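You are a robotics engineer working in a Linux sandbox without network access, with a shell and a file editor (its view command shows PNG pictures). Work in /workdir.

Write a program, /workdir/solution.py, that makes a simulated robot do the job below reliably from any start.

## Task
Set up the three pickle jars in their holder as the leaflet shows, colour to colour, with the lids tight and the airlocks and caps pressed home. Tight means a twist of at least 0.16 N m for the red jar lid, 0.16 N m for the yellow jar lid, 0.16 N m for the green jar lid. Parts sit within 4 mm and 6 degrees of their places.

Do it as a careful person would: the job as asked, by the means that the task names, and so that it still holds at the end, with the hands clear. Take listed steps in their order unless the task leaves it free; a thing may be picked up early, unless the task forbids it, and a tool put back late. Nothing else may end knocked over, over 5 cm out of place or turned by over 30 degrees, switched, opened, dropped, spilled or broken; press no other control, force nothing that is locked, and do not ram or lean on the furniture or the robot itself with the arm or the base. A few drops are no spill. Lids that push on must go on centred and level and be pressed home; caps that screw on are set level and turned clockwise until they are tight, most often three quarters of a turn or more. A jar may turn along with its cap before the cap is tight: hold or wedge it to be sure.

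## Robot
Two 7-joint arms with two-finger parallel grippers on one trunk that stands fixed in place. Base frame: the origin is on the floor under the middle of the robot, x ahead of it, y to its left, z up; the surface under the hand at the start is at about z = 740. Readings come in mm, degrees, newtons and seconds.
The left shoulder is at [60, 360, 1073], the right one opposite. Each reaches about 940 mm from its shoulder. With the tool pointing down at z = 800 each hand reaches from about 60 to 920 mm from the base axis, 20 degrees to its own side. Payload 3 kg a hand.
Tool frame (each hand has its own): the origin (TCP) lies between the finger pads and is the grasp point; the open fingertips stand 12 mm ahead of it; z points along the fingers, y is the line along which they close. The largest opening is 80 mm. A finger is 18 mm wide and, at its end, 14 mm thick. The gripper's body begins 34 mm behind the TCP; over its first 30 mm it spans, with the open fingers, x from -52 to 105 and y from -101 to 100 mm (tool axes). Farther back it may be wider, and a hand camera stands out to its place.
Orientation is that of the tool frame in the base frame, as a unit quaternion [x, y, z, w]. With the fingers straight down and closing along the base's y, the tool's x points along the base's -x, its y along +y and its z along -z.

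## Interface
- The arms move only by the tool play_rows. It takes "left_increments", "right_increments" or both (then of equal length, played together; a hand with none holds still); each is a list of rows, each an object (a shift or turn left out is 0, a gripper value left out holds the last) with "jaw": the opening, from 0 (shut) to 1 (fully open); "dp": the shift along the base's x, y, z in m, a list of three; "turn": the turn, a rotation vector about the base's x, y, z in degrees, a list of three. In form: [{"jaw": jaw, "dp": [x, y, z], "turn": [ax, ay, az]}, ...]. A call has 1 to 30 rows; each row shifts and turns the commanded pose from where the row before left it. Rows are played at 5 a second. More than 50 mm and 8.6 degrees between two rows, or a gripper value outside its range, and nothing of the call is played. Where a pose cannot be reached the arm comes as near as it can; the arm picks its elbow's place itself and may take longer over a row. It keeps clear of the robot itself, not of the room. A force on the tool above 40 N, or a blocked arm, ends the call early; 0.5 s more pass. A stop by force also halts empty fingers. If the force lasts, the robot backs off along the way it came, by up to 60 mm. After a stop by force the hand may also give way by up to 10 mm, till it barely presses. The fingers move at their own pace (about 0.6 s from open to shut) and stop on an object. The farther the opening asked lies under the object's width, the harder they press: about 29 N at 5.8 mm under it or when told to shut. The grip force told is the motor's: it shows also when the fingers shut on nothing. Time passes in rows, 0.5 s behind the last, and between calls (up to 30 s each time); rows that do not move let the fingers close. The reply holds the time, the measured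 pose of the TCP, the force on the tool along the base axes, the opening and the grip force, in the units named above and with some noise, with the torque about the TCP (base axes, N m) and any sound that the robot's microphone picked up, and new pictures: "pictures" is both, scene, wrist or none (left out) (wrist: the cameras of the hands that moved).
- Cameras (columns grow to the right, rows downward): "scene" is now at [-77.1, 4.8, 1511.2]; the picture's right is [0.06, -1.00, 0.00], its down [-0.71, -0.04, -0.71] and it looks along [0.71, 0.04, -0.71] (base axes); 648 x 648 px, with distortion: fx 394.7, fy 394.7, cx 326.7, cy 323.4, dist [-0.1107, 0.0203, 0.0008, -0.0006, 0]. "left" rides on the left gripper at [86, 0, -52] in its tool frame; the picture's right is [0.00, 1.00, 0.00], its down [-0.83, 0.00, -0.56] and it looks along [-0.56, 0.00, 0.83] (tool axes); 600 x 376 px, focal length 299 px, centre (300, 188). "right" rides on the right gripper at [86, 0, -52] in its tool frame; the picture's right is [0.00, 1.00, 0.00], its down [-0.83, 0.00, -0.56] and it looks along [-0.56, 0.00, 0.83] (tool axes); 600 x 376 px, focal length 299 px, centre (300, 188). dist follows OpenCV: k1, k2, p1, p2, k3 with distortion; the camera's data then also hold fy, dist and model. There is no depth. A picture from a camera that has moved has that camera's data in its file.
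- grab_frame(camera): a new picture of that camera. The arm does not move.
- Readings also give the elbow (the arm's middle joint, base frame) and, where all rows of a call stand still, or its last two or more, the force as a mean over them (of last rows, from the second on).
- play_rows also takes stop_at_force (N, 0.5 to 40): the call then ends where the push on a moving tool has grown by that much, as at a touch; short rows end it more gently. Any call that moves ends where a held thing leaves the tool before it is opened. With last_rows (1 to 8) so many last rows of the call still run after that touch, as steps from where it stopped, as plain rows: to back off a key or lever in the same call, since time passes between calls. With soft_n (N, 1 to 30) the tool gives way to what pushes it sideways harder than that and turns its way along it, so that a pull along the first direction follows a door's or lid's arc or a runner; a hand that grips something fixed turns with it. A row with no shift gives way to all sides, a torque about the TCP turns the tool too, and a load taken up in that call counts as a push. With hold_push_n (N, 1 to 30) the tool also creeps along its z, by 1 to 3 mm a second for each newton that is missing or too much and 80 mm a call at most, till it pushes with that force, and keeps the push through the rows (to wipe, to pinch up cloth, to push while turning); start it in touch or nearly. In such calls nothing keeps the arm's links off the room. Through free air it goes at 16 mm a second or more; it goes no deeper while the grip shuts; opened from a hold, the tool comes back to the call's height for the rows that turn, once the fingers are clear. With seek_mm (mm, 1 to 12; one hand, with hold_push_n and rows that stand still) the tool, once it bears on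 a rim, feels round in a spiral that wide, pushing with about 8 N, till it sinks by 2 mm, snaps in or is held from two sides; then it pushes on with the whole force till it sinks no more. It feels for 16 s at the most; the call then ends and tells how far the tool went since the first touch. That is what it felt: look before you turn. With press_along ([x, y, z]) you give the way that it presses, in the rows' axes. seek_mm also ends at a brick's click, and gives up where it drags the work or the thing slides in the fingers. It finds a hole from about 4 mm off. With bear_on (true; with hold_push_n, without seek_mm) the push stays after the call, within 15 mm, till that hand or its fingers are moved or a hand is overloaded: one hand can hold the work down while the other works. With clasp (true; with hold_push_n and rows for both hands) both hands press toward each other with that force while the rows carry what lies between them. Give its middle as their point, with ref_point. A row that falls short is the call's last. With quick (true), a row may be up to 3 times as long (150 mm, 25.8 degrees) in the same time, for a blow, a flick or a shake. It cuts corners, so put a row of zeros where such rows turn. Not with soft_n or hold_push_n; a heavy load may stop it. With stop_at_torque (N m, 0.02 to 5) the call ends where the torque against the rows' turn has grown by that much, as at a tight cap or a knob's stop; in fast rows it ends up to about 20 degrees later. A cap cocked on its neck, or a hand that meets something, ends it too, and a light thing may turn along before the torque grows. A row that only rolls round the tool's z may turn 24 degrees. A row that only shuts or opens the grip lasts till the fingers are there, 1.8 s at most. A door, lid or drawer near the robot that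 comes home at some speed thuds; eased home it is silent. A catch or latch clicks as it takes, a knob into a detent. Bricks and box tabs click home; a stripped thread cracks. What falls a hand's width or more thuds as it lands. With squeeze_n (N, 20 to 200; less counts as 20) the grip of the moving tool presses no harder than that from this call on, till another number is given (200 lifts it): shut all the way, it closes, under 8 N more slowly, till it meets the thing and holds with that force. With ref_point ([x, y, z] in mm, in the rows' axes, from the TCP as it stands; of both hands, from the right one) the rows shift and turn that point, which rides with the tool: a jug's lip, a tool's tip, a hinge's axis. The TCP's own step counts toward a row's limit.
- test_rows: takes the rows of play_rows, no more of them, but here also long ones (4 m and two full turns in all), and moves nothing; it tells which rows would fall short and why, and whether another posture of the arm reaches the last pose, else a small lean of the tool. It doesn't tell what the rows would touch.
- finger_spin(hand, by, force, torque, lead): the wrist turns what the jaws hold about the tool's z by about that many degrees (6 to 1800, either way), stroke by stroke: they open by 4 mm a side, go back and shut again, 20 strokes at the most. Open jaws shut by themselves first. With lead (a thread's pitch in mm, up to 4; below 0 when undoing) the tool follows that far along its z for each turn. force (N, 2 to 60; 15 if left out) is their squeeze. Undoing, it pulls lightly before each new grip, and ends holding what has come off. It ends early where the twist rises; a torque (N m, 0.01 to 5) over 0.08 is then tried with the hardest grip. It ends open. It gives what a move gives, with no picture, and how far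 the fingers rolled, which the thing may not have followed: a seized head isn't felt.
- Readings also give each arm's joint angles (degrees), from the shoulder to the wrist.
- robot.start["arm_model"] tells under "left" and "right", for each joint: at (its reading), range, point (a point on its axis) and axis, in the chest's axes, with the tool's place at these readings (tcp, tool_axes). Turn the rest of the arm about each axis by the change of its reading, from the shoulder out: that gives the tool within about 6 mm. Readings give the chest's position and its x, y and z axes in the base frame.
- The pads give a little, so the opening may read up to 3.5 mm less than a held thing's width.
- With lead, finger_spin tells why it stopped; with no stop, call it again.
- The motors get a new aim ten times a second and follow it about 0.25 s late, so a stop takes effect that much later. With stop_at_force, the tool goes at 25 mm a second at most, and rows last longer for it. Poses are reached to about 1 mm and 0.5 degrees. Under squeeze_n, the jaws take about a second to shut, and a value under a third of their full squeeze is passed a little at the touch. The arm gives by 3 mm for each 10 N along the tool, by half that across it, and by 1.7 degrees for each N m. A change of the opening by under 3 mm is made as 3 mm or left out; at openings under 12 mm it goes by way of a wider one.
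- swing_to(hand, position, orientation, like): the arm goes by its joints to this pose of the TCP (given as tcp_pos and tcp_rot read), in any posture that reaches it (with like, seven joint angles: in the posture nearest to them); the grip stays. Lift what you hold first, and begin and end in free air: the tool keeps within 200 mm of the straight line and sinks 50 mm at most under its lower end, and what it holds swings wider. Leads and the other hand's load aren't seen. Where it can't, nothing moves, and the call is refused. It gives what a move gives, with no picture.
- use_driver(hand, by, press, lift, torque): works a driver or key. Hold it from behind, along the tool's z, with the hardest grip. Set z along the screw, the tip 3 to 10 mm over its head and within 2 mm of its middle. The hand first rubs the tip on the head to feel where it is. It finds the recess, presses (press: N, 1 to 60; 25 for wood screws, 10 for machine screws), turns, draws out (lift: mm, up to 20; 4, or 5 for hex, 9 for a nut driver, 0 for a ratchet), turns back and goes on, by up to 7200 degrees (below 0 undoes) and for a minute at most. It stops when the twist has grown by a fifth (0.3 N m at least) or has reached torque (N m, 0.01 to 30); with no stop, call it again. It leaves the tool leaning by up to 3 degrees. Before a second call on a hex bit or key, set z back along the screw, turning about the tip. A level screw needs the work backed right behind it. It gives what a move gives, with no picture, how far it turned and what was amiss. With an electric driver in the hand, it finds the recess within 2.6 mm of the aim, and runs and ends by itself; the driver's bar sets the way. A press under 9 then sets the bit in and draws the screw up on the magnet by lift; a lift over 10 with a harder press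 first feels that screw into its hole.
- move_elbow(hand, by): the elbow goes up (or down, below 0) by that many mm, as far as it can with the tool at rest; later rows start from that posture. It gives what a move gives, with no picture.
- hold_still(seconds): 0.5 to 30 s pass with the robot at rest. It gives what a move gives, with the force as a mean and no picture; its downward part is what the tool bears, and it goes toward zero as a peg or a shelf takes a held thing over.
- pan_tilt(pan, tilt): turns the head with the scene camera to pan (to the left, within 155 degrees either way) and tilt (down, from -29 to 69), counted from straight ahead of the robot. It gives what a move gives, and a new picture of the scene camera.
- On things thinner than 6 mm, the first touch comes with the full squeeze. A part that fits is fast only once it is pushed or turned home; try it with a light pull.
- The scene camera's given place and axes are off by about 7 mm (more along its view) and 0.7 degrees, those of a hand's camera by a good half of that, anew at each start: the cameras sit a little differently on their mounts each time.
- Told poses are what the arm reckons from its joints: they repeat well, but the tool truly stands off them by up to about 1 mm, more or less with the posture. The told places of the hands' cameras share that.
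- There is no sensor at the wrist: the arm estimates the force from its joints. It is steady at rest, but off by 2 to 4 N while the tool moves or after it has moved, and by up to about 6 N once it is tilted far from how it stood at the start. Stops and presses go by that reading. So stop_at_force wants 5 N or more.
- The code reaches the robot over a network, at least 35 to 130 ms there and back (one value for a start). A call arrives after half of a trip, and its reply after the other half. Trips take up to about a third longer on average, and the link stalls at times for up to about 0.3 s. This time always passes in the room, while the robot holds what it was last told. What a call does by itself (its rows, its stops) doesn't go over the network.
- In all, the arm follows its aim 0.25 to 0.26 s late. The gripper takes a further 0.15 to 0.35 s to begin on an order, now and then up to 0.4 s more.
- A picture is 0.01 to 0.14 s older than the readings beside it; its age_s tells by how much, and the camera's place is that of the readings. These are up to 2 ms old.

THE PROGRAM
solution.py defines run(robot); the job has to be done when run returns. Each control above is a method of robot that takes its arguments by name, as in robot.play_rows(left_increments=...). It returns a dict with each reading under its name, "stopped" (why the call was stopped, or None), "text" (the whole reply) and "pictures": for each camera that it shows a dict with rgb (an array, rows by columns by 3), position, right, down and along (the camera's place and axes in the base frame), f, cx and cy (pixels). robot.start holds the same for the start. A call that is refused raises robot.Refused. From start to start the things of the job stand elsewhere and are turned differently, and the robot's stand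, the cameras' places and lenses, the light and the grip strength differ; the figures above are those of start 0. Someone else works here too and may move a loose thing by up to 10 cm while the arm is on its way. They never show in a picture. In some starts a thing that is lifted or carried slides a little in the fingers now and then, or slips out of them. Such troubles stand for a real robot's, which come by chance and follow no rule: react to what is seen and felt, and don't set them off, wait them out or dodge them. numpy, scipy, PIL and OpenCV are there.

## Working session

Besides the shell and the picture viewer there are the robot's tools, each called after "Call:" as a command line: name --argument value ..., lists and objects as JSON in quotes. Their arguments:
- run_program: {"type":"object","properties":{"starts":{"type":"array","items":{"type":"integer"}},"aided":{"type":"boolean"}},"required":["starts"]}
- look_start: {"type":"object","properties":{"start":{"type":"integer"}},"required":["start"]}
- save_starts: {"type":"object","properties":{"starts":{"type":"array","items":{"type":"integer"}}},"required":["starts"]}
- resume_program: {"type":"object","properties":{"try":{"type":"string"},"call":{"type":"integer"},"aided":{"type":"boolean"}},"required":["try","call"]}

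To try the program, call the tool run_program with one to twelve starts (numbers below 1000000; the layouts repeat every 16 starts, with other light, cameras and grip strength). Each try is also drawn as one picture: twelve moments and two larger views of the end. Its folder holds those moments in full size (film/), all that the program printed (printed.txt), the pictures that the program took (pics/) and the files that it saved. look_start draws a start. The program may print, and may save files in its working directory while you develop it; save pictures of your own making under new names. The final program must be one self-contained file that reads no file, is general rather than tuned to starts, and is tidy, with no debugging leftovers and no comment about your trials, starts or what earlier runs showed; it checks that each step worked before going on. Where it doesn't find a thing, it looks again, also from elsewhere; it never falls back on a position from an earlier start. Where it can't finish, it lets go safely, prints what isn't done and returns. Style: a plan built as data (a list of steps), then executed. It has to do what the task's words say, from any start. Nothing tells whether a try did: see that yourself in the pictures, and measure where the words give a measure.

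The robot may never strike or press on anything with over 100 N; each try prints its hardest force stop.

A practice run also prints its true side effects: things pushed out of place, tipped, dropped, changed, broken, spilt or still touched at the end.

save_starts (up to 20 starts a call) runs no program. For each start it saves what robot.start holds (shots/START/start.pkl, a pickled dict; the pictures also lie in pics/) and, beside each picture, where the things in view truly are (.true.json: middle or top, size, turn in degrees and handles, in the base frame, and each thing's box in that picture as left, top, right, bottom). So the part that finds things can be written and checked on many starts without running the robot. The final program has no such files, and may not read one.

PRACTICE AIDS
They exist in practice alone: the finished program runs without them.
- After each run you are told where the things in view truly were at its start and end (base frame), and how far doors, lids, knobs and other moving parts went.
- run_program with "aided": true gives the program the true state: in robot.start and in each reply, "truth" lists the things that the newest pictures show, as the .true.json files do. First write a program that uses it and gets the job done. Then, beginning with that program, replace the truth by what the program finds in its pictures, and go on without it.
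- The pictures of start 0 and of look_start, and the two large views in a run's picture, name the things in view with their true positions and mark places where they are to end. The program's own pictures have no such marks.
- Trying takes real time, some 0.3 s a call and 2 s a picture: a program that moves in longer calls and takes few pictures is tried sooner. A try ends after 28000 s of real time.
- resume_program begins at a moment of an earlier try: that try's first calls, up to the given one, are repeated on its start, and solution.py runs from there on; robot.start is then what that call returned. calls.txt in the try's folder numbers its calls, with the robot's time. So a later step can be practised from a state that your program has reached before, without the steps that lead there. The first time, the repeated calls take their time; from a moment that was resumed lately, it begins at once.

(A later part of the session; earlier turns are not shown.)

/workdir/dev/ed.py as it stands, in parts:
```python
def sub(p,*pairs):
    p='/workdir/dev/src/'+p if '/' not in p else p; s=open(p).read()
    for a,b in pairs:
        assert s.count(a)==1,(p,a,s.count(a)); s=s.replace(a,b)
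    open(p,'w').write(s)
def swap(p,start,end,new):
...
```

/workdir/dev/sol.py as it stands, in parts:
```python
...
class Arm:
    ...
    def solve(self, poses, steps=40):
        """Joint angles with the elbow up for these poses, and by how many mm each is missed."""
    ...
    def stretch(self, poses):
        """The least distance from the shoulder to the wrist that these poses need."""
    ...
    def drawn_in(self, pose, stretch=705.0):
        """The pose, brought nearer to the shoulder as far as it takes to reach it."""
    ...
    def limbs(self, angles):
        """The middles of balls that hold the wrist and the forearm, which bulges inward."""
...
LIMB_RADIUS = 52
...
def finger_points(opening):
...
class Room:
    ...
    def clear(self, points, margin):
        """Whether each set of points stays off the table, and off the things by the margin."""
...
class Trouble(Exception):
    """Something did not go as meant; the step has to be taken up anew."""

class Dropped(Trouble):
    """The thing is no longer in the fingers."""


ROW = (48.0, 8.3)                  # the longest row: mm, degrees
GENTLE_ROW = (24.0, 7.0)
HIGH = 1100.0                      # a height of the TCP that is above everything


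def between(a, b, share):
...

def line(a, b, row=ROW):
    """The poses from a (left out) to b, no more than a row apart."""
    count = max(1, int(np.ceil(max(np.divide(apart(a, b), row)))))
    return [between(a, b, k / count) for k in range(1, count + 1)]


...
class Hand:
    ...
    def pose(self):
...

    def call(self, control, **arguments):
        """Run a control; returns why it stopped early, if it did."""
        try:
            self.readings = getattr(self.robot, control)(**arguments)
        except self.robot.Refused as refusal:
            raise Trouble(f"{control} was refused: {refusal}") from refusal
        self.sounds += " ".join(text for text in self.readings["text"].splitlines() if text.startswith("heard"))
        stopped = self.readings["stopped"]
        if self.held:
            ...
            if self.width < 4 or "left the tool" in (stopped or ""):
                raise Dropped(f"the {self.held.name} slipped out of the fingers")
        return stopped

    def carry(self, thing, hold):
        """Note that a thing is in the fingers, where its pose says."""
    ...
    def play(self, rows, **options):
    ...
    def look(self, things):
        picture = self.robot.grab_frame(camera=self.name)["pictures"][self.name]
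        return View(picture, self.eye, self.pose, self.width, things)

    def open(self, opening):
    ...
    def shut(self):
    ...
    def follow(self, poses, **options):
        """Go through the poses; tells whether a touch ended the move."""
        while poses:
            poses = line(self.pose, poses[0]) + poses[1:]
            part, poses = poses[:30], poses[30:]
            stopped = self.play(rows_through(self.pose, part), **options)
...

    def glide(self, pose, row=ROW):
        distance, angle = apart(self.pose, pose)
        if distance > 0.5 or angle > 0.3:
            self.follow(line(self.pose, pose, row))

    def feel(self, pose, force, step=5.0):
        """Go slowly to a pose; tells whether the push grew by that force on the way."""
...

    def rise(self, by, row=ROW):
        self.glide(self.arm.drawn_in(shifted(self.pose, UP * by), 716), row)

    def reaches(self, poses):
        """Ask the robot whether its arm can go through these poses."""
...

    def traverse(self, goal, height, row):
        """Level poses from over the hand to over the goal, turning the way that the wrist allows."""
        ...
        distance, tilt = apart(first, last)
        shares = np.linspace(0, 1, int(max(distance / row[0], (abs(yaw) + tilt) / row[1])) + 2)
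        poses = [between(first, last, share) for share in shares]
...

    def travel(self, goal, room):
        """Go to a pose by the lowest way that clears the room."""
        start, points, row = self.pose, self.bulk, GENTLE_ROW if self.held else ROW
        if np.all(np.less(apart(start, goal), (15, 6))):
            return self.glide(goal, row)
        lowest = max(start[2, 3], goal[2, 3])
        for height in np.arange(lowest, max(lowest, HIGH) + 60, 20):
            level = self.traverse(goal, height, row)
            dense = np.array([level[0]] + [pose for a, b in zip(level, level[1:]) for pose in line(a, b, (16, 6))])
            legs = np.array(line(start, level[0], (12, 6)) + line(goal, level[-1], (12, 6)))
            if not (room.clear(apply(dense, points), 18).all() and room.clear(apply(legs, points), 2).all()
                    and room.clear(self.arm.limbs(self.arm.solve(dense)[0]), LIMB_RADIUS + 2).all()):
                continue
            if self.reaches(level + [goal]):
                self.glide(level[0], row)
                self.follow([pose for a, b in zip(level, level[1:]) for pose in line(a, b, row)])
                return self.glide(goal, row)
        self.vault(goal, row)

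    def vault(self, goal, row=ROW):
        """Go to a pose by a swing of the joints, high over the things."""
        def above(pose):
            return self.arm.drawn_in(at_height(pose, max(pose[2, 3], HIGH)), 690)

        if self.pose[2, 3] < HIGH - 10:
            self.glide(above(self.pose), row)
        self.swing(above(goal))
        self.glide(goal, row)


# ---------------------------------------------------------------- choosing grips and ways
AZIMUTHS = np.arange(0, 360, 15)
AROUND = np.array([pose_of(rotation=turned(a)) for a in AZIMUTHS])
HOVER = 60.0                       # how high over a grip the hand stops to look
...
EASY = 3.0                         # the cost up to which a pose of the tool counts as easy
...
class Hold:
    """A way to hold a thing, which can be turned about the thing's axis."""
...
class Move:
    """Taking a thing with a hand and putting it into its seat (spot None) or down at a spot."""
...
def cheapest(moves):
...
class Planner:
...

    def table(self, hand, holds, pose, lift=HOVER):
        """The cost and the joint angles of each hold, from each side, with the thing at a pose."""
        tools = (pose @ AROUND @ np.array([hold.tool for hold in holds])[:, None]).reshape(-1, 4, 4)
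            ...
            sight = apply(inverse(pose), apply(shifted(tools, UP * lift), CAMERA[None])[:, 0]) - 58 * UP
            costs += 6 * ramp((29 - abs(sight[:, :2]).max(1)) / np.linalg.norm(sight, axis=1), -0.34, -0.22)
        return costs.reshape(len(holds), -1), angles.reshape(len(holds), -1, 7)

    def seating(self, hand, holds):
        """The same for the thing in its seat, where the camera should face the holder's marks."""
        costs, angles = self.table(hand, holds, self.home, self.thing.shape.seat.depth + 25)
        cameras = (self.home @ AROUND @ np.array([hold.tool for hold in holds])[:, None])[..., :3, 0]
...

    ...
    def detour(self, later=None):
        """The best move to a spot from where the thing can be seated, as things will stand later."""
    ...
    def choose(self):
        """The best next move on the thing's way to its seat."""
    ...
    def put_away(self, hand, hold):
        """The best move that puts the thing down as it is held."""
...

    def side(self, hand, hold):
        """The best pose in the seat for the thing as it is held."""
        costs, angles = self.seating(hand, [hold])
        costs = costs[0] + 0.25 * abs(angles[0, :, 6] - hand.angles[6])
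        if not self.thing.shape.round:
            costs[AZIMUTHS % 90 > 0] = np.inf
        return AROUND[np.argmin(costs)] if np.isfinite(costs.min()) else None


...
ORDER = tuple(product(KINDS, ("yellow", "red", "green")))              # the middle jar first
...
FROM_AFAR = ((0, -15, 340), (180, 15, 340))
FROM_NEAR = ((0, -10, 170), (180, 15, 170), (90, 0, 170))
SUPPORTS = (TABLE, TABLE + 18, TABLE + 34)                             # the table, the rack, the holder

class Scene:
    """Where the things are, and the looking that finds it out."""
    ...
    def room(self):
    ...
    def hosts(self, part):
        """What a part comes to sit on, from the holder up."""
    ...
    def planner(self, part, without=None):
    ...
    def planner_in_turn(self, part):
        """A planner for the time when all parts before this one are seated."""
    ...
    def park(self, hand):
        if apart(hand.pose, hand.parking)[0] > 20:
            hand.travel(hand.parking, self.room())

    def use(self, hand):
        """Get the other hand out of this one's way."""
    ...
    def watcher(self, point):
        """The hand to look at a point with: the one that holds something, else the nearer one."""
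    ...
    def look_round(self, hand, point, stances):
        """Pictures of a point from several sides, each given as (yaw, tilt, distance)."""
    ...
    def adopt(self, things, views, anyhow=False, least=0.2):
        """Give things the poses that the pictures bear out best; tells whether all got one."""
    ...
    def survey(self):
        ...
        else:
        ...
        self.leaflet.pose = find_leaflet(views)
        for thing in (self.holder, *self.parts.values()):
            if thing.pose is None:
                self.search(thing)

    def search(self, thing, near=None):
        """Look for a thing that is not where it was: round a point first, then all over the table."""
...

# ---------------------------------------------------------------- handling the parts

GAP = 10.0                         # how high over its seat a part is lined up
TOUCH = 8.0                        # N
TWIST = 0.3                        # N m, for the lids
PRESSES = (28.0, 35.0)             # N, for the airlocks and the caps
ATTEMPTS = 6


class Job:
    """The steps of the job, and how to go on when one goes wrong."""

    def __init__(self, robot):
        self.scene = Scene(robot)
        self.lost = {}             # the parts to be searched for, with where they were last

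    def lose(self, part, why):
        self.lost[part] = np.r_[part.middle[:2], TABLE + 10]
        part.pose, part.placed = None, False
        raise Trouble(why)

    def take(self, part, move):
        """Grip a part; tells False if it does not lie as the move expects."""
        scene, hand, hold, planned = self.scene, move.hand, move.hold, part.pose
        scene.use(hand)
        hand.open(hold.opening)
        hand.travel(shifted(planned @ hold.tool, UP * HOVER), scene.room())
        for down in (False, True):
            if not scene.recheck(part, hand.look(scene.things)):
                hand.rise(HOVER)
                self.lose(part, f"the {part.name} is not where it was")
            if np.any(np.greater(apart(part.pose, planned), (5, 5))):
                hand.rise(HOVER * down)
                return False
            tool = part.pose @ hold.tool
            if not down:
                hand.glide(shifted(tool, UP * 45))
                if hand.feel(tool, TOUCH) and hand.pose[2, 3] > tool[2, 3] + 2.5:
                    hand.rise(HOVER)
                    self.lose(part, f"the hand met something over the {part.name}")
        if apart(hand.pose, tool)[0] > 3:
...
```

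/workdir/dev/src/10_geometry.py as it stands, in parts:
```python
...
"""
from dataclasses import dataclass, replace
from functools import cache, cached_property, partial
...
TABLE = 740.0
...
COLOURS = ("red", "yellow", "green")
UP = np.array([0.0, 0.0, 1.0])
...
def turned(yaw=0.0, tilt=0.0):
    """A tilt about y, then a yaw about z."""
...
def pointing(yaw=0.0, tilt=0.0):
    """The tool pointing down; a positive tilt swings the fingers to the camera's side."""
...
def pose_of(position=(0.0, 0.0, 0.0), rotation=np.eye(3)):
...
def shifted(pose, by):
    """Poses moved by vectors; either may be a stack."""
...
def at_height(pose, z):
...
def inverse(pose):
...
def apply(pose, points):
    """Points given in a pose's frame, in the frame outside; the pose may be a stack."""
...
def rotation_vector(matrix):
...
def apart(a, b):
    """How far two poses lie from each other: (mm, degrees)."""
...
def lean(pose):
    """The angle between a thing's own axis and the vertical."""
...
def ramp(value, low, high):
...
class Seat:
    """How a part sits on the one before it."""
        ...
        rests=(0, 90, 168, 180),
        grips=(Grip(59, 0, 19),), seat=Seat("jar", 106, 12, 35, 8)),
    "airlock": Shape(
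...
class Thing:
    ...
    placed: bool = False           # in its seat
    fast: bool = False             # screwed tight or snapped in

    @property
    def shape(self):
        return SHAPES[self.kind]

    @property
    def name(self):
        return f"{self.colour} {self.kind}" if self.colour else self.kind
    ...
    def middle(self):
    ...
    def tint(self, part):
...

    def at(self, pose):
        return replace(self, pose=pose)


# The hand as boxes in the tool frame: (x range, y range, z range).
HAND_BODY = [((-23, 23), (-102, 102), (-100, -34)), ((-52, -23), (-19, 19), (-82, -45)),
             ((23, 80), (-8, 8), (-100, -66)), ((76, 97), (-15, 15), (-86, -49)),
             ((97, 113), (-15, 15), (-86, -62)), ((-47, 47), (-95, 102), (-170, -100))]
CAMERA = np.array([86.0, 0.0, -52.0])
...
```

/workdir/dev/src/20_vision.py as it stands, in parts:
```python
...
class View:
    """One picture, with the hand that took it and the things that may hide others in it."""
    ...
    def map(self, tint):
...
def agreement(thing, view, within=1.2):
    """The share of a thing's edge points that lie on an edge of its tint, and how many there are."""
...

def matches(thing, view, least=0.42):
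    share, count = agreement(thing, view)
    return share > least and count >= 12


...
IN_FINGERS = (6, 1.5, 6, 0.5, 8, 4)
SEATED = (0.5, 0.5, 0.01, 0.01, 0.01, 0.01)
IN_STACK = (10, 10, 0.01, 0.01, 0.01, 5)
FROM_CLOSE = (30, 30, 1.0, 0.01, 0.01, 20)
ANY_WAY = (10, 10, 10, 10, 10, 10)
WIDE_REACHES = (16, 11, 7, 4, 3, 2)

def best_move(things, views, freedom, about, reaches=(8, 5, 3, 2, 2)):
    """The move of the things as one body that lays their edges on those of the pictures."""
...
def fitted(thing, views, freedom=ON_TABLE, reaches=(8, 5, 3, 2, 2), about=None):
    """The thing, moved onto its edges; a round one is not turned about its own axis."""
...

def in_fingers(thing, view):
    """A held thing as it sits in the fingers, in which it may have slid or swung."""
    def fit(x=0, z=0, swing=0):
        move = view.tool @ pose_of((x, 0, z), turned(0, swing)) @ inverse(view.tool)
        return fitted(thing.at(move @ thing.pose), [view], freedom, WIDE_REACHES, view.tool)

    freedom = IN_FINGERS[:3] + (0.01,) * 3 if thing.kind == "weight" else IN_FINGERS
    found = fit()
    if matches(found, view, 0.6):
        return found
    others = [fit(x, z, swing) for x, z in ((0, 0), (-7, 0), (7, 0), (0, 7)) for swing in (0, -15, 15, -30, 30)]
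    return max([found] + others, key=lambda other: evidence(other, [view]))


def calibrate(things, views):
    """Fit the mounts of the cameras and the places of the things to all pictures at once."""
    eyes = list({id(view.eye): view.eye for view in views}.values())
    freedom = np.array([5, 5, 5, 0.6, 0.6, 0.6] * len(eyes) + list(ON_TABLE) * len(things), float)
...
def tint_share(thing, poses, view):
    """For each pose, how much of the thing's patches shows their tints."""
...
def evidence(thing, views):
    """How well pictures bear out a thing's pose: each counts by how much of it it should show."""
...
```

View /tmp/o.png

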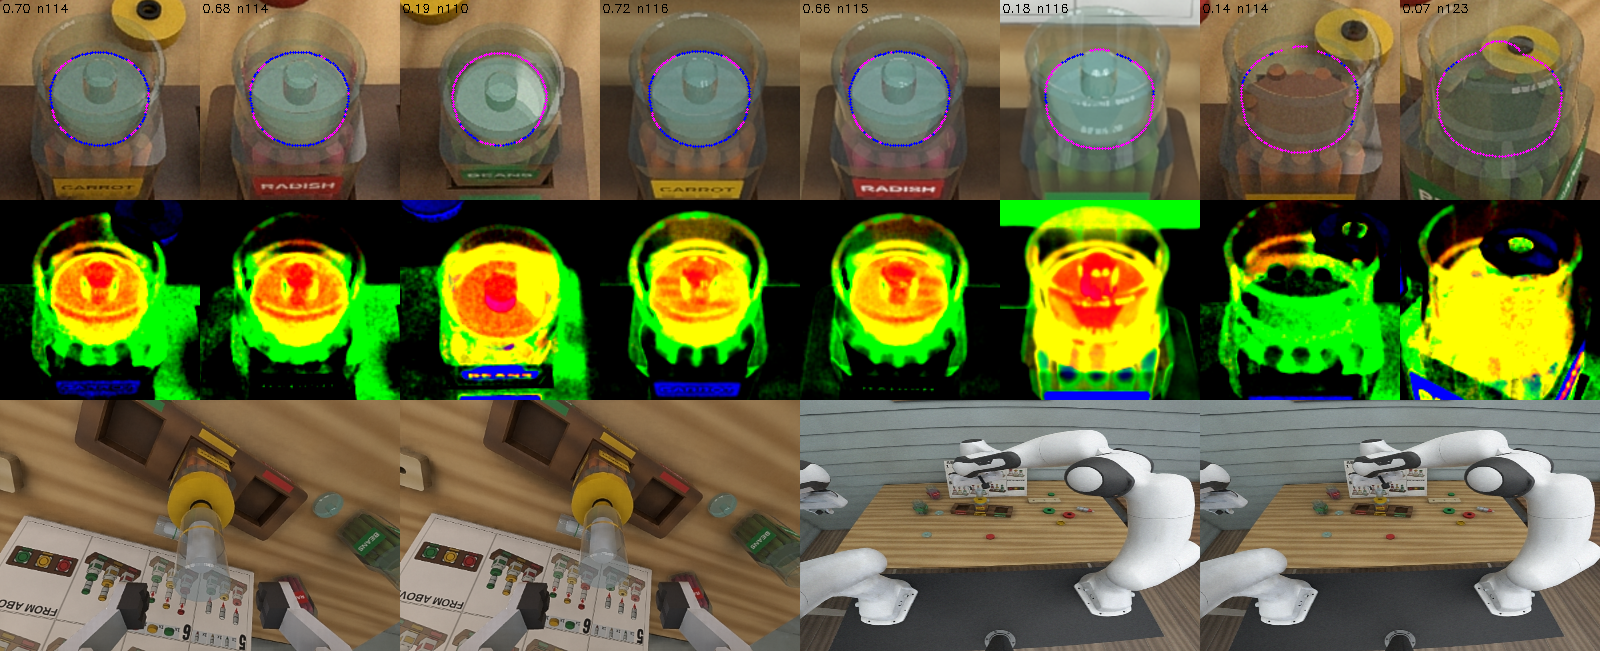

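```bash
cd /workdir && cat > /tmp/e.py <<'E'
import sys; sys.path.insert(0,'/workdir/dev')
from ed import *
sub('10_geometry.py',
("""    fast: bool = False             # screwed tight or snapped in
""","""    fast: bool = False             # screwed tight or snapped in, if it is made for that
    trace: np.ndarray = None       # where it was before it went astray
"""),
("""    def at(self, pose):
        return replace(self, pose=pose)
""","""    def at(self, pose):
        return replace(self, pose=pose)

    def lose(self):
        if self.pose is not None:
            self.trace = np.r_[self.middle[:2], TABLE + 10]
        self.pose, self.placed, self.fast = None, False, False
"""),
('Seat("jar", 106, 12, 35, 8)','Seat("jar", 106, 12, 35, 9)'))
sub('20_vision.py',
("""def matches(thing, view, least=0.42):
    share, count = agreement(thing, view)
    return share > least and count >= 12
""","""def in_sight(thing, view):
    return agreement(thing, view)[1] >= 20


def matches(thing, view, least=0.42):
    \"\"\"Whether a thing shows at its pose. In its jar a weight has no clear edges, only its tint.\"\"\"
    if thing.kind == "weight" and thing.placed:
        return tint_share(thing, thing.pose[None], view)[0] > 0.85
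    return in_sight(thing, view) and agreement(thing, view)[0] > least
"""),
("""IN_STACK = (10, 10, 0.01, 0.01, 0.01, 5)
FROM_CLOSE = (30, 30, 1.0, 0.01, 0.01, 20)
ANY_WAY = (10, 10, 10, 10, 10, 10)
""","""IN_STACK = (3, 3, 1, 0.01, 0.01, 1)
FROM_CLOSE = (3, 3, 1, 0.01, 0.01, 4)
"""),
("SEATED = (0.5, 0.5, 0.01,","SEATED = (0.5, 0.5, 0.5,"))
swap('20_vision.py','def in_fingers(','def calibrate(','''def in_fingers(thing, view):
    """A held thing as it sits in the fingers, in which it may have slid or swung."""
    def fit(x=0, z=0, swing=0):
        move = view.tool @ pose_of((x, 0, z), turned(0, swing)) @ inverse(view.tool)
        return fitted(thing.at(move @ thing.pose), [view], freedom, WIDE_REACHES, view.tool)

    level = thing.kind == "weight"
    freedom = IN_FINGERS[:3] + (0.01,) * 3 if level else IN_FINGERS
    found = fit()
    if matches(found, view, 0.7):
        return found
    other = max((fit(x, z, swing) for x, z in ((0, 0), (-7, 0), (7, 0), (0, 7))
                 for swing in ((0,) if level else (0, -15, 15, -30, 30))), key=lambda one: evidence(one, [view]))
    return other if evidence(other, [view]) > evidence(found, [view]) + 0.1 else found


''')
sub('40_hand.py',
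("""        return View(picture, self.eye, self.pose, self.width, things)""",
"""        things = [replace(thing) if thing is self.held else thing for thing in things]
        return View(picture, self.eye, self.pose, self.width, things)"""),
("""HIGH = 1100.0                      # a height of the TCP that is above everything
""","""HIGH = 1100.0                      # a height of the TCP that is above everything
OVER_JARS = TABLE + 130            # an empty hand travels above this, as things may have been moved
"""),
("""    def rise(self, by, row=ROW):
        self.glide(self.arm.drawn_in(shifted(self.pose, UP * by), 716), row)
""","""    def column(self, pose, top):
        \"\"\"Poses from one straight up to a height, drawn in only where the arm runs out of reach.\"\"\"
        heights = np.linspace(pose[2, 3], top, int(abs(top - pose[2, 3]) // self.row[0]) + 2)
        limit = max(712.0, self.arm.stretch(pose) + 4)
        return [pose] + [self.arm.drawn_in(at_height(pose, z), min(limit, 718.5)) for z in heights[1:]]

    def rise(self, by):
        self.follow(self.column(self.pose, self.pose[2, 3] + by)[1:])
"""),
("""    def glide(self, pose, row=ROW):
        distance, angle = apart(self.pose, pose)
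        if distance > 0.5 or angle > 0.3:
            self.follow(line(self.pose, pose, row))
""","""    def glide(self, pose):
        distance, angle = apart(self.pose, pose)
        if distance > 0.5 or angle > 0.3:
            self.follow([pose])
"""),
("""        while poses:
            poses = line(self.pose, poses[0]) + poses[1:]
            part, poses""","""        while poses:
            poses = [pose for a, b in zip([self.pose, *poses], poses) for pose in line(a, b, self.row)]
            part, poses"""),
("""    def call(self, control, **arguments):""","""    @property
    def row(self):
        return GENTLE_ROW if self.held else ROW

    def call(self, control, **arguments):"""),
("def line(a, b, row=ROW):","def line(a, b, row):"),
("count = max(1, int(np.ceil(max(np.divide(apart(a, b), row)))))","count = max(1, int(np.ceil(max(np.divide(apart(a, b), row)) - 1e-6)))"),
("def traverse(self, goal, height, row):","def traverse(self, goal, height):"),
("int(max(distance / row[0], (abs(yaw) + tilt) / row[1])) + 2)","int(max(distance / self.row[0], (abs(yaw) + tilt) / self.row[1])) + 2)"))
swap('40_hand.py','    def travel(self, goal, room):',None,'''    def travel(self, goal, room):
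        """Go to a pose by the lowest way that clears the room."""
        start, points = self.pose, self.bulk
        distance, angle = apart(start, goal)
        if distance < 15 and angle < 6:
            return self.glide(goal)
        floor = TABLE if self.held or np.linalg.norm((goal - start)[:2, 3]) < 40 and angle < 20 else OVER_JARS
        lowest = max(start[2, 3], goal[2, 3])
        for height in np.arange(lowest, max(lowest, HIGH) + 60, 20):
            level = self.traverse(goal, height)
            dense = np.array([level[0]] + [pose for a, b in zip(level, level[1:]) for pose in line(a, b, (16, 6))])
            legs = np.array(line(start, level[0], (12, 6)) + line(goal, level[-1], (12, 6)))
            swept = apply(dense, points)
            if (swept[..., 2].min() > floor and room.clear(swept, 18).all()
                    and room.clear(apply(legs, points), 2).all()
                    and room.clear(self.arm.limbs(self.arm.solve(dense)[0]), LIMB_RADIUS + 2).all()
                    and self.reaches(level + [goal])):
                self.glide(level[0])
                self.follow(level[1:])
                return self.glide(goal)
        self.vault(goal)

    def vault(self, goal):
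        """Go to a pose by a swing of the joints, high over the things."""
        if self.pose[2, 3] < HIGH - 10:
            self.rise(HIGH - self.pose[2, 3])
        descent = self.column(goal, max(goal[2, 3], HIGH))[::-1]
        self.swing(self.arm.drawn_in(descent[0], 690))
        self.follow(descent)
''')
sub('50_planner.py',
("""    def table(self, hand, holds, pose, lift=HOVER):
        \"\"\"The cost and the joint angles of each hold, from each side, with the thing at a pose.\"\"\"""",
"""    def table(self, hand, holds, pose, lift=HOVER, blind=6.0):
        \"\"\"The cost and the joint angles of each hold, from each side, with the thing at a pose.

        A jar is told by its labels, so a hold from which the camera sees none costs extra.
        \"\"\""""),
("costs += 6 * ramp((29","costs += blind * ramp((29"),
("self.thing.shape.seat.depth + 25)","self.thing.shape.seat.depth + 25, blind=40.0)"))
swap('50_planner.py','    def side(self, hand, hold):',None,'''    def side(self, hand, hold):
        """The best way for a hand to come to the seat with a hold; the spot is the turn in the seat."""
        costs, angles = self.seating(hand, [hold])
        costs = costs[0] + 0.25 * abs(angles[0, :, 6] - hand.angles[6]) + 0.5 * hand.parked
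        if not self.thing.shape.round:
            costs[AZIMUTHS % 90 > 0] = np.inf
        return Move(costs.min(), hand, hold, AROUND[np.argmin(costs)])
''')
sub('40_hand.py',("""    @property
    def row(self):""","""    @property
    def parked(self):
        return apart(self.pose, self.parking)[0] < 20

    @property
    def row(self):"""))
sub('60_scene.py',
("if apart(hand.pose, hand.parking)[0] > 20:","if not hand.parked:"),
("SUPPORTS = (TABLE,","FROM_OVER = ((0, 15, 150), (180, 25, 150))\nSUPPORTS = (TABLE,"),
("""        for thing in (self.holder, *self.parts.values()):
            if thing.pose is None:
                self.search(thing)
""","""        self.find_lost()
"""))
swap('60_scene.py','    def search(self, thing, near=None):',None,'''    def find_lost(self):
        for thing in (self.holder, *self.parts.values()):
            if thing.pose is None:
                self.search(thing)

    def search(self, thing, views=()):
        """Look for a thing that is not where it was: round its last place, then all over the table."""
        thing.lose()
        trace, anyhow, seen = thing.trace, thing is not self.holder, []
        if anyhow and trace is not None and self.found_in_seat(thing):
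            return
        looks = [lambda: list(views)]
        looks += [lambda: self.look_round(self.watcher(trace), trace, FROM_AFAR)] * (trace is not None)
        looks += [partial(self.overview, hand, yaw) for yaw in (0, 180, 90) for hand in self.hands]
        for look in looks:
            seen += look()
            if self.adopt([thing], seen, anyhow):
                point = thing.middle
                closer = self.look_round(self.watcher(point), point, FROM_NEAR if anyhow else FROM_AFAR)
                if self.adopt([thing], closer, anyhow):
                    return
                seen += closer
        raise Trouble(f"the {thing.name} is nowhere to be seen")

    def found_in_seat(self, part):
        """Look whether a part that was lost over its seat has ended up in it."""
        if not all(host.placed for host in self.hosts(part)[1:]):
            return False
        seated = replace(part, pose=self.home(part), placed=True)
        if np.linalg.norm((seated.middle - part.trace)[:2]) > 70:
            return False
        part.pose = seated.pose
        views = self.look_round(self.watcher(seated.middle), seated.middle, FROM_OVER)
        part.placed = any(self.shows_seated(part, view) for view in views)
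        if not part.placed:
            part.pose = None
        return part.placed

    def shows_seated(self, part, view):
        """Whether a picture shows a part in its seat, be it home or merely set in."""
        home = self.home(part)
        for proud in (0, part.shape.seat.proud / 2):
            found = fitted(replace(part, pose=shifted(home, UP * proud), placed=True), [view], FROM_CLOSE)
            if matches(found, view) and np.linalg.norm((found.pose - home)[:2, 3]) < 4.5:
                return True
        return False

    def recheck(self, part, view):
        """Lay a loose part on its edges in a close picture; tells False if it fails to show there."""
        found = fitted(part, [view], FROM_CLOSE, WIDE_REACHES)
        if matches(found, view):
            part.pose = at_height(found.pose, part.pose[2, 3])
        return matches(found, view) or not in_sight(part, view)

    def recheck_holder(self, view):
        """The same for the holder; what is seated in it goes along. If it is gone, it is searched for."""
        before, seated = self.holder.pose, [part for part in self.parts.values() if part.placed]
        plain = [thing for thing in (self.holder, *seated) if thing.kind != "weight"]
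        move = best_move(plain, [view], IN_STACK, pose_of(self.holder.middle), WIDE_REACHES)
        shares, counts = np.transpose([agreement(thing.at(move @ thing.pose), view) for thing in plain])
        there = shares @ counts > 0.35 * counts.sum()
        try:
            if there:
                self.holder.pose = at_height(move @ before, before[2, 3])
            elif counts.sum() >= 40:
                self.search(self.holder, [view])
        finally:
            if self.holder.pose is None:
                self.holder.pose = before
        for part in seated:
            part.pose = self.holder.pose @ inverse(before) @ part.pose
        return there or counts.sum() < 40
''')
open('/workdir/dev/src/70_job.py','w').write('''

# ---------------------------------------------------------------- handling the parts

GAP = 10.0                         # how high over its seat a part is lined up
TOUCH = 8.0                        # N
TWIST = 0.3                        # N m, for the lids
THREAD = 4.0                       # mm a turn
LEAST_TURN = 250.0                 # a lid that is tight sooner than this sits cocked
PRESSES = (29.0, 32.0, 35.0)       # N, for the airlocks and the caps
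ATTEMPTS = 8


class Job:
    """The steps of the job, and how to go on when one goes wrong."""

    def __init__(self, robot):
        self.scene = Scene(robot)

    def take(self, part, move):
        """Grip a part and lift it; tells False if it does not lie as the move expects."""
        scene, hand, hold, planned = self.scene, move.hand, move.hold, part.pose
        scene.use(hand)
        hand.open(hold.opening)
        hand.travel(shifted(planned @ hold.tool, UP * HOVER), scene.room())
        for low in (False, True):
            view = hand.look(scene.things)
            there = scene.recheck(part, view) or low and tint_share(part, part.pose[None], view)[0] > 0.6
            if not there or np.any(np.greater(apart(part.pose, planned), (5, 5))):
                if low:
                    hand.rise(HOVER)
                if not there:
                    scene.search(part, [view])
                return False
            tool = part.pose @ hold.tool
            if not low:
                hand.glide(shifted(tool, UP * 45))
            if apart(hand.pose, tool)[0] > 2.5 and hand.feel(tool, TOUCH) and hand.pose[2, 3] > tool[2, 3] + 2.5:
                self.give_up(hand, part, f"the hand met something over the {part.name}")
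        hand.shut()
        if not -4.5 < hand.width - hold.grip.width < (hold.opening - hold.grip.width - 3 if hold.skew else 3):
            hand.open(hold.opening)
            self.give_up(hand, part, f"the fingers did not close on the {part.name} as they should")
        hand.sounds = ""
        hand.carry(part, hold)
        hand.rise(HOVER)
        return True

    def give_up(self, hand, part, why):
        hand.rise(HOVER)
        part.lose()
        raise Trouble(why)

    def let_go(self, hand, opening):
        hand.open(opening)
        hand.rise(HOVER)
        return hand.look(self.scene.things)

    def set_down(self, hand, spot):
        """Put the part in the hand down on the table, and see where it comes to rest."""
        scene, part, tool = self.scene, hand.held, spot @ hand.hold.tool
        hand.travel(shifted(tool, UP * 30), scene.room())
        hand.feel(shifted(tool, -UP * 6), TOUCH)
        part.pose = spot
        view = self.let_go(hand, hand.hold.opening)
        if not scene.recheck(part, view):
            scene.search(part, [view])

    def line_up(self, hand):
        """Bring the part in the hand right over its seat; returns the tool's pose that seats it."""
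        scene, part, side = self.scene, hand.held, None
        for _ in range(6):
            side = side or scene.planner(part).side(hand, hand.hold)
            if np.isinf(side.cost):
                raise Trouble(f"the {part.name} cannot be seated as it is held")
            aim = scene.home(part) @ side.spot @ hand.hold.tool
            hand.travel(shifted(aim, UP * (part.shape.seat.depth + GAP)), scene.room())
            view = hand.look(scene.things)
            found = in_fingers(part, view)
            if matches(found, view):
                part.pose = found.pose
                hand.carry(part, hand.hold)
            elif part.kind != "weight":
                raise Trouble(f"the {part.name} does not show in the fingers as it should")
            if not scene.recheck_holder(view):
                side = None
                continue
            host = scene.hosts(part)[-1]
            if host is not scene.holder:
                host.pose = at_height(fitted(host, [view], SEATED, (3, 2, 2)).pose, host.pose[2, 3])
            tool = scene.home(part) @ side.spot @ hand.hold.tool
            if np.all(np.less(apart(tool, aim), (2.5, 2.5))):
                return tool
            if np.any(np.greater(apart(tool, aim), (8, 8))):
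                side = None
        raise Trouble(f"the {part.name} could not be lined up with its seat")

    def lower(self, hand, tool):
        """Lower the part in the hand into its seat; tells whether it went in."""
        part = hand.held
        seat = part.shape.seat
        hand.glide(shifted(tool, UP * (seat.depth + 3)))
        if part.kind == "weight":
            tips = apply(tool, finger_points(hand.width))[:, 2].min()
            tool = shifted(tool, UP * (self.scene.hosts(part)[-1].points[:, 2].max() + 1 - tips))
            hand.feel(tool, TOUCH, 3)
        else:
            hand.feel(shifted(tool, -UP * 3), TOUCH, 3)
        if hand.pose[2, 3] > tool[2, 3] + seat.proud:
            hand.play([{}] * 2, hold_push_n=TOUCH, seek_mm=4, press_along=[0, 0, -1])
        return hand.pose[2, 3] <= tool[2, 3] + seat.proud

    def seat(self, hand):
        """Put the part in the hand into its seat, pressing it home if it snaps in."""
        scene, part = self.scene, hand.held
        for _ in range(3):
            tool = self.line_up(hand)
            if self.lower(hand, tool):
                break
            hand.rise(tool[2, 3] + part.shape.seat.depth + GAP - hand.pose[2, 3])
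        else:
            raise Trouble(f"the {part.name} does not go into its seat")
        if part.kind in ("airlock", "cap") and "snap" not in hand.sounds:
            hand.feel(shifted(tool, -UP * 14), PRESSES[0], 1)
        part.pose, part.placed, part.fast = tool @ hand.grasp, True, "snap" in hand.sounds
        view = self.let_go(hand, hand.hold.opening)
        if not part.fast and not scene.shows_seated(part, view):
            scene.search(part)

    def relay(self, part, move):
        if self.take(part, move):
            self.set_down(move.hand, move.spot)

    def bring(self, part):
        """Get a part into its seat, by way of the table where that takes another grip."""
        for _ in range(8):
            if part.placed:
                return
            move = self.scene.planner(part).choose()
            if np.isinf(move.cost):
                raise Trouble(f"no way was found to bring the {part.name} to its seat")
            if move.spot is not None:
                self.relay(part, move)
            elif self.take(part, move):
                self.seat(move.hand)
        raise Trouble(f"the {part.name} did not reach its seat")

    def come_over(self, part, height, opening):
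        """Bring a hand over a seated part; returns it and its pose with the TCP so high over the part's foot."""
        scene = self.scene
        hold = Hold(part.shape.grips[0], pose_of(UP * height, pointing()), opening, 0)
        move = cheapest(scene.planner(part).side(hand, hold) for hand in scene.hands)
        if np.isinf(move.cost):
            raise Trouble(f"no hand gets over the {part.name}")
        scene.use(move.hand)
        move.hand.open(opening)
        move.hand.travel(shifted(scene.home(part) @ move.spot @ hold.tool, UP * 30), scene.room())
        if not scene.recheck_holder(move.hand.look(scene.things)):
            raise Trouble("the holder has been moved")
        return move.hand, replace(hold, tool=move.spot @ hold.tool)

    def tighten(self, lid):
        """Turn a lid till it is tight; one that jams high on the neck is taken off and set on anew."""
        scene = self.scene
        hand, hold = self.come_over(lid, 18.5, 76)
        hand.feel(scene.home(lid) @ hold.tool, TOUCH)
        rolled, stopped = 0.0, None
        while not stopped and rolled < 1000:
            stopped = hand.call("finger_spin", hand=hand.name, by=540, force=25, torque=TWIST, lead=THREAD)
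            rolled += max(hand.readings["fingers rolled"], 90)
        view = self.let_go(hand, hold.opening)
        height = fitted(lid.at(scene.home(lid)), [view], UP_THE_NECK).pose[2, 3] - scene.home(lid)[2, 3]
        if not scene.shows_seated(lid, view):
            scene.search(lid)
        elif "torque" in (stopped or "") and (rolled > LEAST_TURN or height < 2):
            lid.fast = True
        else:
            self.unscrew(hand, hold, lid, rolled)

    def unscrew(self, hand, hold, lid, rolled):
        """Undo a lid and seat it again."""
        tool = self.scene.home(lid) @ hold.tool
        hand.travel(shifted(tool, UP * 30), self.scene.room())
        hand.feel(tool, TOUCH)
        hand.call("finger_spin", hand=hand.name, by=-rolled - 90, force=25, torque=2 * TWIST, lead=-THREAD)
        hand.shut()
        lid.pose, lid.placed = hand.pose @ inverse(pose_of(UP * 13.5, pointing())), False
        hand.carry(lid, hold)
        if hand.feel(shifted(hand.pose, UP * 20), TOUCH, 2):
            lid.placed = True
            self.let_go(hand, hold.opening)
            raise Trouble(f"the {lid.name} does not come off")
        self.seat(hand)

    def press_home(self, part):
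        """Press on a part's top with the fingertips till it snaps in, or bears the hardest push at home."""
        hand, hold = self.come_over(part, part.shape.height + 12, 12)
        tool, hand.sounds = self.scene.home(part) @ hold.tool, ""
        hand.feel(shifted(tool, -UP * 3), TOUCH, 3)
        for force in PRESSES[1:]:
            if "snap" not in hand.sounds:
                hand.feel(shifted(tool, -UP * 14), force, 1)
        home = "snap" in hand.sounds or abs(hand.pose[2, 3] - tool[2, 3]) < 2.5
        hand.rise(HOVER)
        if home:
            part.fast = True
        else:
            self.scene.search(part)

    # The steps of the plan.

    def survey(self):
        self.scene.survey()

    def make_room(self):
        """Fetch forward the parts that will be hard to get at once the holder is filled."""
        scene = self.scene
        hemmed = [part for part in scene.parts.values() if scene.planner_in_turn(part).difficulty > 2 * EASY]
        for _ in range(3 * len(hemmed)):
            gains = [(scene.planner(part).difficulty, scene.planner_in_turn(part).difficulty, part) for part in hemmed]
            gains = [(now, part) for now, later, part in gains if later > max(now + 1, 2 * EASY)]
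            if not gains:
                break
            part = min(gains, key=lambda gain: gain[0])[1]
            move = scene.planner(part).detour(scene.planner_in_turn(part))
            if np.isinf(move.cost):
                hemmed.remove(part)
            else:
                self.relay(part, move)

    def set_in(self, part):
        self.bring(part)
        part.fast = True

    def screw_on(self, lid):
        self.bring(lid)
        self.tighten(lid)

    def push_on(self, part):
        self.bring(part)
        if not part.fast:
            self.press_home(part)

    def inspect(self):
        """Look at the finished jars; a cap that does not show in its seat is searched for."""
        scene = self.scene
        point = scene.holder.middle + UP * 150
        views = scene.look_round(scene.watcher(point), point, INSPECTION)
        for colour in COLOURS:
            cap = scene.parts["cap", colour]
            if not any(scene.shows_seated(cap, view) for view in views):
                scene.search(cap)

    # Going on after a trouble.

    def empty_hands(self):
        for hand in self.scene.hands:
            if hand.held:
                move = self.scene.planner(hand.held).put_away(hand, hand.hold)
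                if np.isinf(move.cost):
                    raise Trouble(f"there is no place to put the {hand.held.name} down")
                self.set_down(hand, move.spot)

    def attempt(self, words, *actions):
        """Do some actions; tells whether they went through without a trouble."""
        try:
            for action in actions:
                action()
        except Trouble as trouble:
            print(f"{words}: {trouble}")
            return False
        return True

    def withdraw(self):
        """Let go of everything and take the hands clear."""
        for _ in range(3):
            self.attempt("let go", self.empty_hands)
            if all([self.attempt("withdraw", partial(self.scene.park, hand)) for hand in self.scene.hands]):
                return


# ---------------------------------------------------------------- the plan

@dataclass(frozen=True)
class Step:
    words: str
    action: Callable
    parts: tuple = ()


STAGES = {
    "jar": ("stand the {} jar in its pocket", Job.set_in),
    "weight": ("put a weight into the {} jar", Job.set_in),
    "lid": ("screw the {} lid on tight", Job.screw_on),
    "airlock": ("press the {} airlock into its lid", Job.push_on),
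    "cap": ("press the {} cap onto its airlock", Job.push_on),
}

PLAN = [Step("find the things", Job.survey),
        Step("fetch forward what the jars would hem in", Job.make_room),
        *[Step(STAGES[kind][0].format(colour), STAGES[kind][1], ((kind, colour),)) for kind, colour in ORDER],
        Step("look the jars over", Job.inspect)]


def run(robot):
    job, tries, finished = Job(robot), Counter(), set()
    scene = job.scene

    def undone():
        return [step for step in PLAN
                if step not in finished or not all(scene.parts[key].fast for key in step.parts)]

    while undone() and tries[undone()[0]] < ATTEMPTS:
        step = undone()[0]
        tries[step] += 1
        mend = [job.empty_hands, scene.find_lost] if finished else []
        if job.attempt(step.words, *mend, partial(step.action, job, *[scene.parts[key] for key in step.parts])):
            finished.add(step)
    job.withdraw()
    print("Not done: " + "; ".join(step.words for step in undone()) if undone() else "All three jars are set up.")
''')
sub('10_geometry.py',("from dataclasses import","from collections import Counter\nfrom collections.abc import Callable\nfrom dataclasses import"))
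sub('20_vision.py',("WIDE_REACHES = (","UP_THE_NECK = (1, 1, 5, 0.01, 0.01, 0.01)\nWIDE_REACHES = ("))
sub('60_scene.py',("SUPPORTS = (TABLE,","INSPECTION = ((0, -10, 260), (180, 20, 260))\nSUPPORTS = (TABLE,"))
sub('40_hand.py',('''class Dropped(Trouble):
    """The thing is no longer in the fingers."""


''',''),
('''                raise Dropped(f"the {self.held.name} slipped out of the fingers")''',
'''                thing, self.held = self.held, None
                thing.lose()
                raise Trouble(f"the {thing.name} slipped out of the fingers")'''))
E
python3 /tmp/e.py; cat > dev/h_log.py <<'E'


# ======== development logging (not part of the final program)
import pickle,time,traceback
LOG=[]; STATE={'t':0,'n':0}; TRACE=[]
def say(*a): TRACE.append(' '.join(['%6.1f #%d'%(STATE['t'],STATE['n']),*map(str,a)]))
_print=print
def print(*a): say('!!',*a); _print(*a)
def f3(v): return '(%s)'%','.join('%.1f'%x for x in v)
def err(t,view):
    if t.pose is None: return 'none'
    c=[x for x in getattr(view,'truth',None) or [] if x['name'].split()[-1]==t.kind and (t.kind in('weight','holder') or x['name'].startswith(t.colour))]
    s='%s ag %.2f/%d'%(t.name,*agreement(t,view))
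    if not c: return s+' at '+f3(t.middle)
    x=min(c,key=lambda x:np.linalg.norm(t.middle-x['centre']))
    return s+' err %s lean %.1f/%s'%(f3(t.middle-x['centre']),lean(t.pose),x.get('tilt'))
def wrap(cls,name,after=None,before=None):
    old=getattr(cls,name)
    def new(self,*a,**k):
        if before: before(self,*a,**k)
        r=old(self,*a,**k)
        if after: after(self,r,*a,**k)
        return r
    setattr(cls,name,new)
class Enough(BaseException): pass
class Spy:
    def __init__(s,robot): s.r=robot; s.start=robot.start; s.Refused=robot.Refused
    def __getattr__(s,n):
        def f(**k):
            if STATE['n']>STATE.get('most',1300): raise Enough()
            STATE['n']+=1; r=getattr(s.r,n)(**k); STATE['t']=r.get('t',STATE['t']); STATE['truth']=r.get('truth')
            h=[l for l in r['text'].splitlines() if l.startswith('heard')]
            if h: say('   ',h)
            if n=='finger_spin' or 'seek_mm' in k: say('   ',n,[l for l in r['text'].splitlines() if not l.startswith(('left_','right_','chest','head ','t:','truth','left joints','right joints'))][:5],r[k.get('hand') and k['hand']+'_tcp_pos' or [x for x in k if 'incr' in x][0].split('_')[0]+'_tcp_pos'])
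            elif r.get('stopped') and 'as was asked' not in r['stopped']: say('    STOP',n,r['stopped'][:150])
            return r
        return f
def _look(h,v,*a):
    v.truth=STATE.get('truth'); v.tag=[f.name for f in traceback.extract_stack()[-6:-2]]
    LOG.append(dict(n=STATE['n'],rgb=v.rgb,told=v.told,tool=v.tool,opening=v.opening,focal=v.focal,centre=v.centre,hand=h.name,truth=v.truth,tag=v.tag,held=h.held and h.held.key,things={t.key:(t.pose,t.placed) for t in v.things}))
wrap(Hand,'look',_look)
wrap(Hand,'vault',before=lambda h,*a:say('   VAULT',h.name))
wrap(Hand,'feel',lambda h,r,p,f,*a:say('    feel',f,'touch' if r else 'free',f3((h.pose-p)[:3,3]),'z %.1f'%h.pose[2,3]))
wrap(Hand,'shut',lambda h,r:say('    shut',h.width,h.readings[h.name+'_gripper_force']))
wrap(Scene,'recheck',lambda S,r,p,v:say('   recheck',r,err(p,v)))
wrap(Scene,'recheck_holder',lambda S,r,v:say('   holder',r,err(S.holder,v)))
wrap(Scene,'search',lambda S,r,t,*a:say('   found',t.name,f3(t.middle),'lean %.0f'%lean(t.pose),'placed'*t.placed),lambda S,t,*a:say('   SEARCH',t.name))
wrap(Job,'take',before=lambda J,p,m:say('  take',p.name,f3(p.middle),m.hand.name,'slant %.0f skew %d cost %.1f'%(m.hold.slant,m.hold.skew,m.cost),'' if m.spot is None else 'to %s lean %.0f'%(f3(m.spot[:3,3]),lean(m.spot))))
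_if=in_fingers
def in_fingers(t,v):
    r=_if(t,v); a,b=inverse(v.tool)@t.pose,inverse(v.tool)@r.pose; STATE['v']=v
    say('   grasp',err(r,v),'change',f3(apply(b,t.shape.middle)-apply(a,t.shape.middle)),f3(rotation_vector(b[:3,:3]@a[:3,:3].T))); return r
wrap(Job,'line_up',lambda J,r,h:say('   lined',err(J.scene.hosts(h.held)[-1],STATE['v']),'off',f3((r-h.pose)[:2,3]),'z %.1f'%r[2,3]))
wrap(Job,'let_go',lambda J,v,h,o:STATE.update(v=v))
wrap(Job,'seat',lambda J,r,h:say('   seated',err(STATE['p'],STATE['v']),'fast',STATE['p'].fast),lambda J,h:STATE.update(p=h.held))
wrap(Scene,'shows_seated',lambda S,r,p,v:say('   shows',r,err(fitted(p.at(S.home(p)),[v],(1,1,5,.01,.01,.01)),v)))
wrap(Job,'attempt',before=lambda J,w,*a:say('STEP',w))
wrap(Job,'__init__',lambda J,r,robot:STATE.update(job=J))
_run=run
def run(robot):
    t=time.process_time()
    try: _run(Spy(robot))
    except BaseException: print(traceback.format_exc()[-700:])
    J=STATE['job']
    pickle.dump(dict(views=LOG,eyes={h.name:(h.eye.mount,h.eye.table) for h in J.scene.hands}),open('log.pkl','wb'))
    print('cpu %.0f'%(time.process_time()-t),'views',len(LOG),'calls',STATE['n'],'t',STATE['t'])
    open('trace.txt','w').write('\n'.join(TRACE)+'\n')
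E
dev/build.sh h_log; grep -n "finger_spin" -A3 runs/015_start0/calls.txt | head -8; cat dev/ev15.py; python3 -m pyflakes dev/sol.py 2>&1 | head
```

```text
337:337 506.0 s finger_spin
338-338 507.2 s play_rows
339-339 508.2 s play_rows
340-340 508.3 s grab_frame
--
364:364 580.9 s finger_spin
365-365 582.2 s play_rows
366-366 583.1 s play_rows
# offline: whole plan on the surveyed layouts
from lay2 import *
import time
class Dry(Job):
    def relay(self,part,move):
        self.log(part,move); part.pose=move.spot; self.out[-1]+='>%d,%d'%tuple(part.middle[:2])
    def take(self,part,move): self.last=part,move; return True
    def seat(self,hand):
        part,move=self.last
        self.log(part,move); part.pose=self.scene.home(part); part.placed=True
    def log(self,p,m): self.out.append('%s%s %s%.0f%s/%.1f'%(p.colour[0],p.kind[:3],m.hand.name[0],m.hold.slant,'s%d'%m.hold.skew if m.hold.skew else '',m.cost))
for s in map(int,sys.argv[1:]):
    J=Dry.__new__(Dry); J.scene=world(s); J.out=[]; t0=time.time(); J.make_room(); J.out.append('(%.0fs)'%(time.time()-t0))
    for k in ORDER:
        try: J.bring(J.scene.parts[k])
        except Trouble as e: J.out.append('FAIL %s'%e); p=J.scene.parts[k]; p.pose=J.scene.home(p); p.placed=True
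    print(s,'%.0fs'%(time.time()-t0),' | '.join(J.out),flush=True)
python3.13: No module named pyflakes
```

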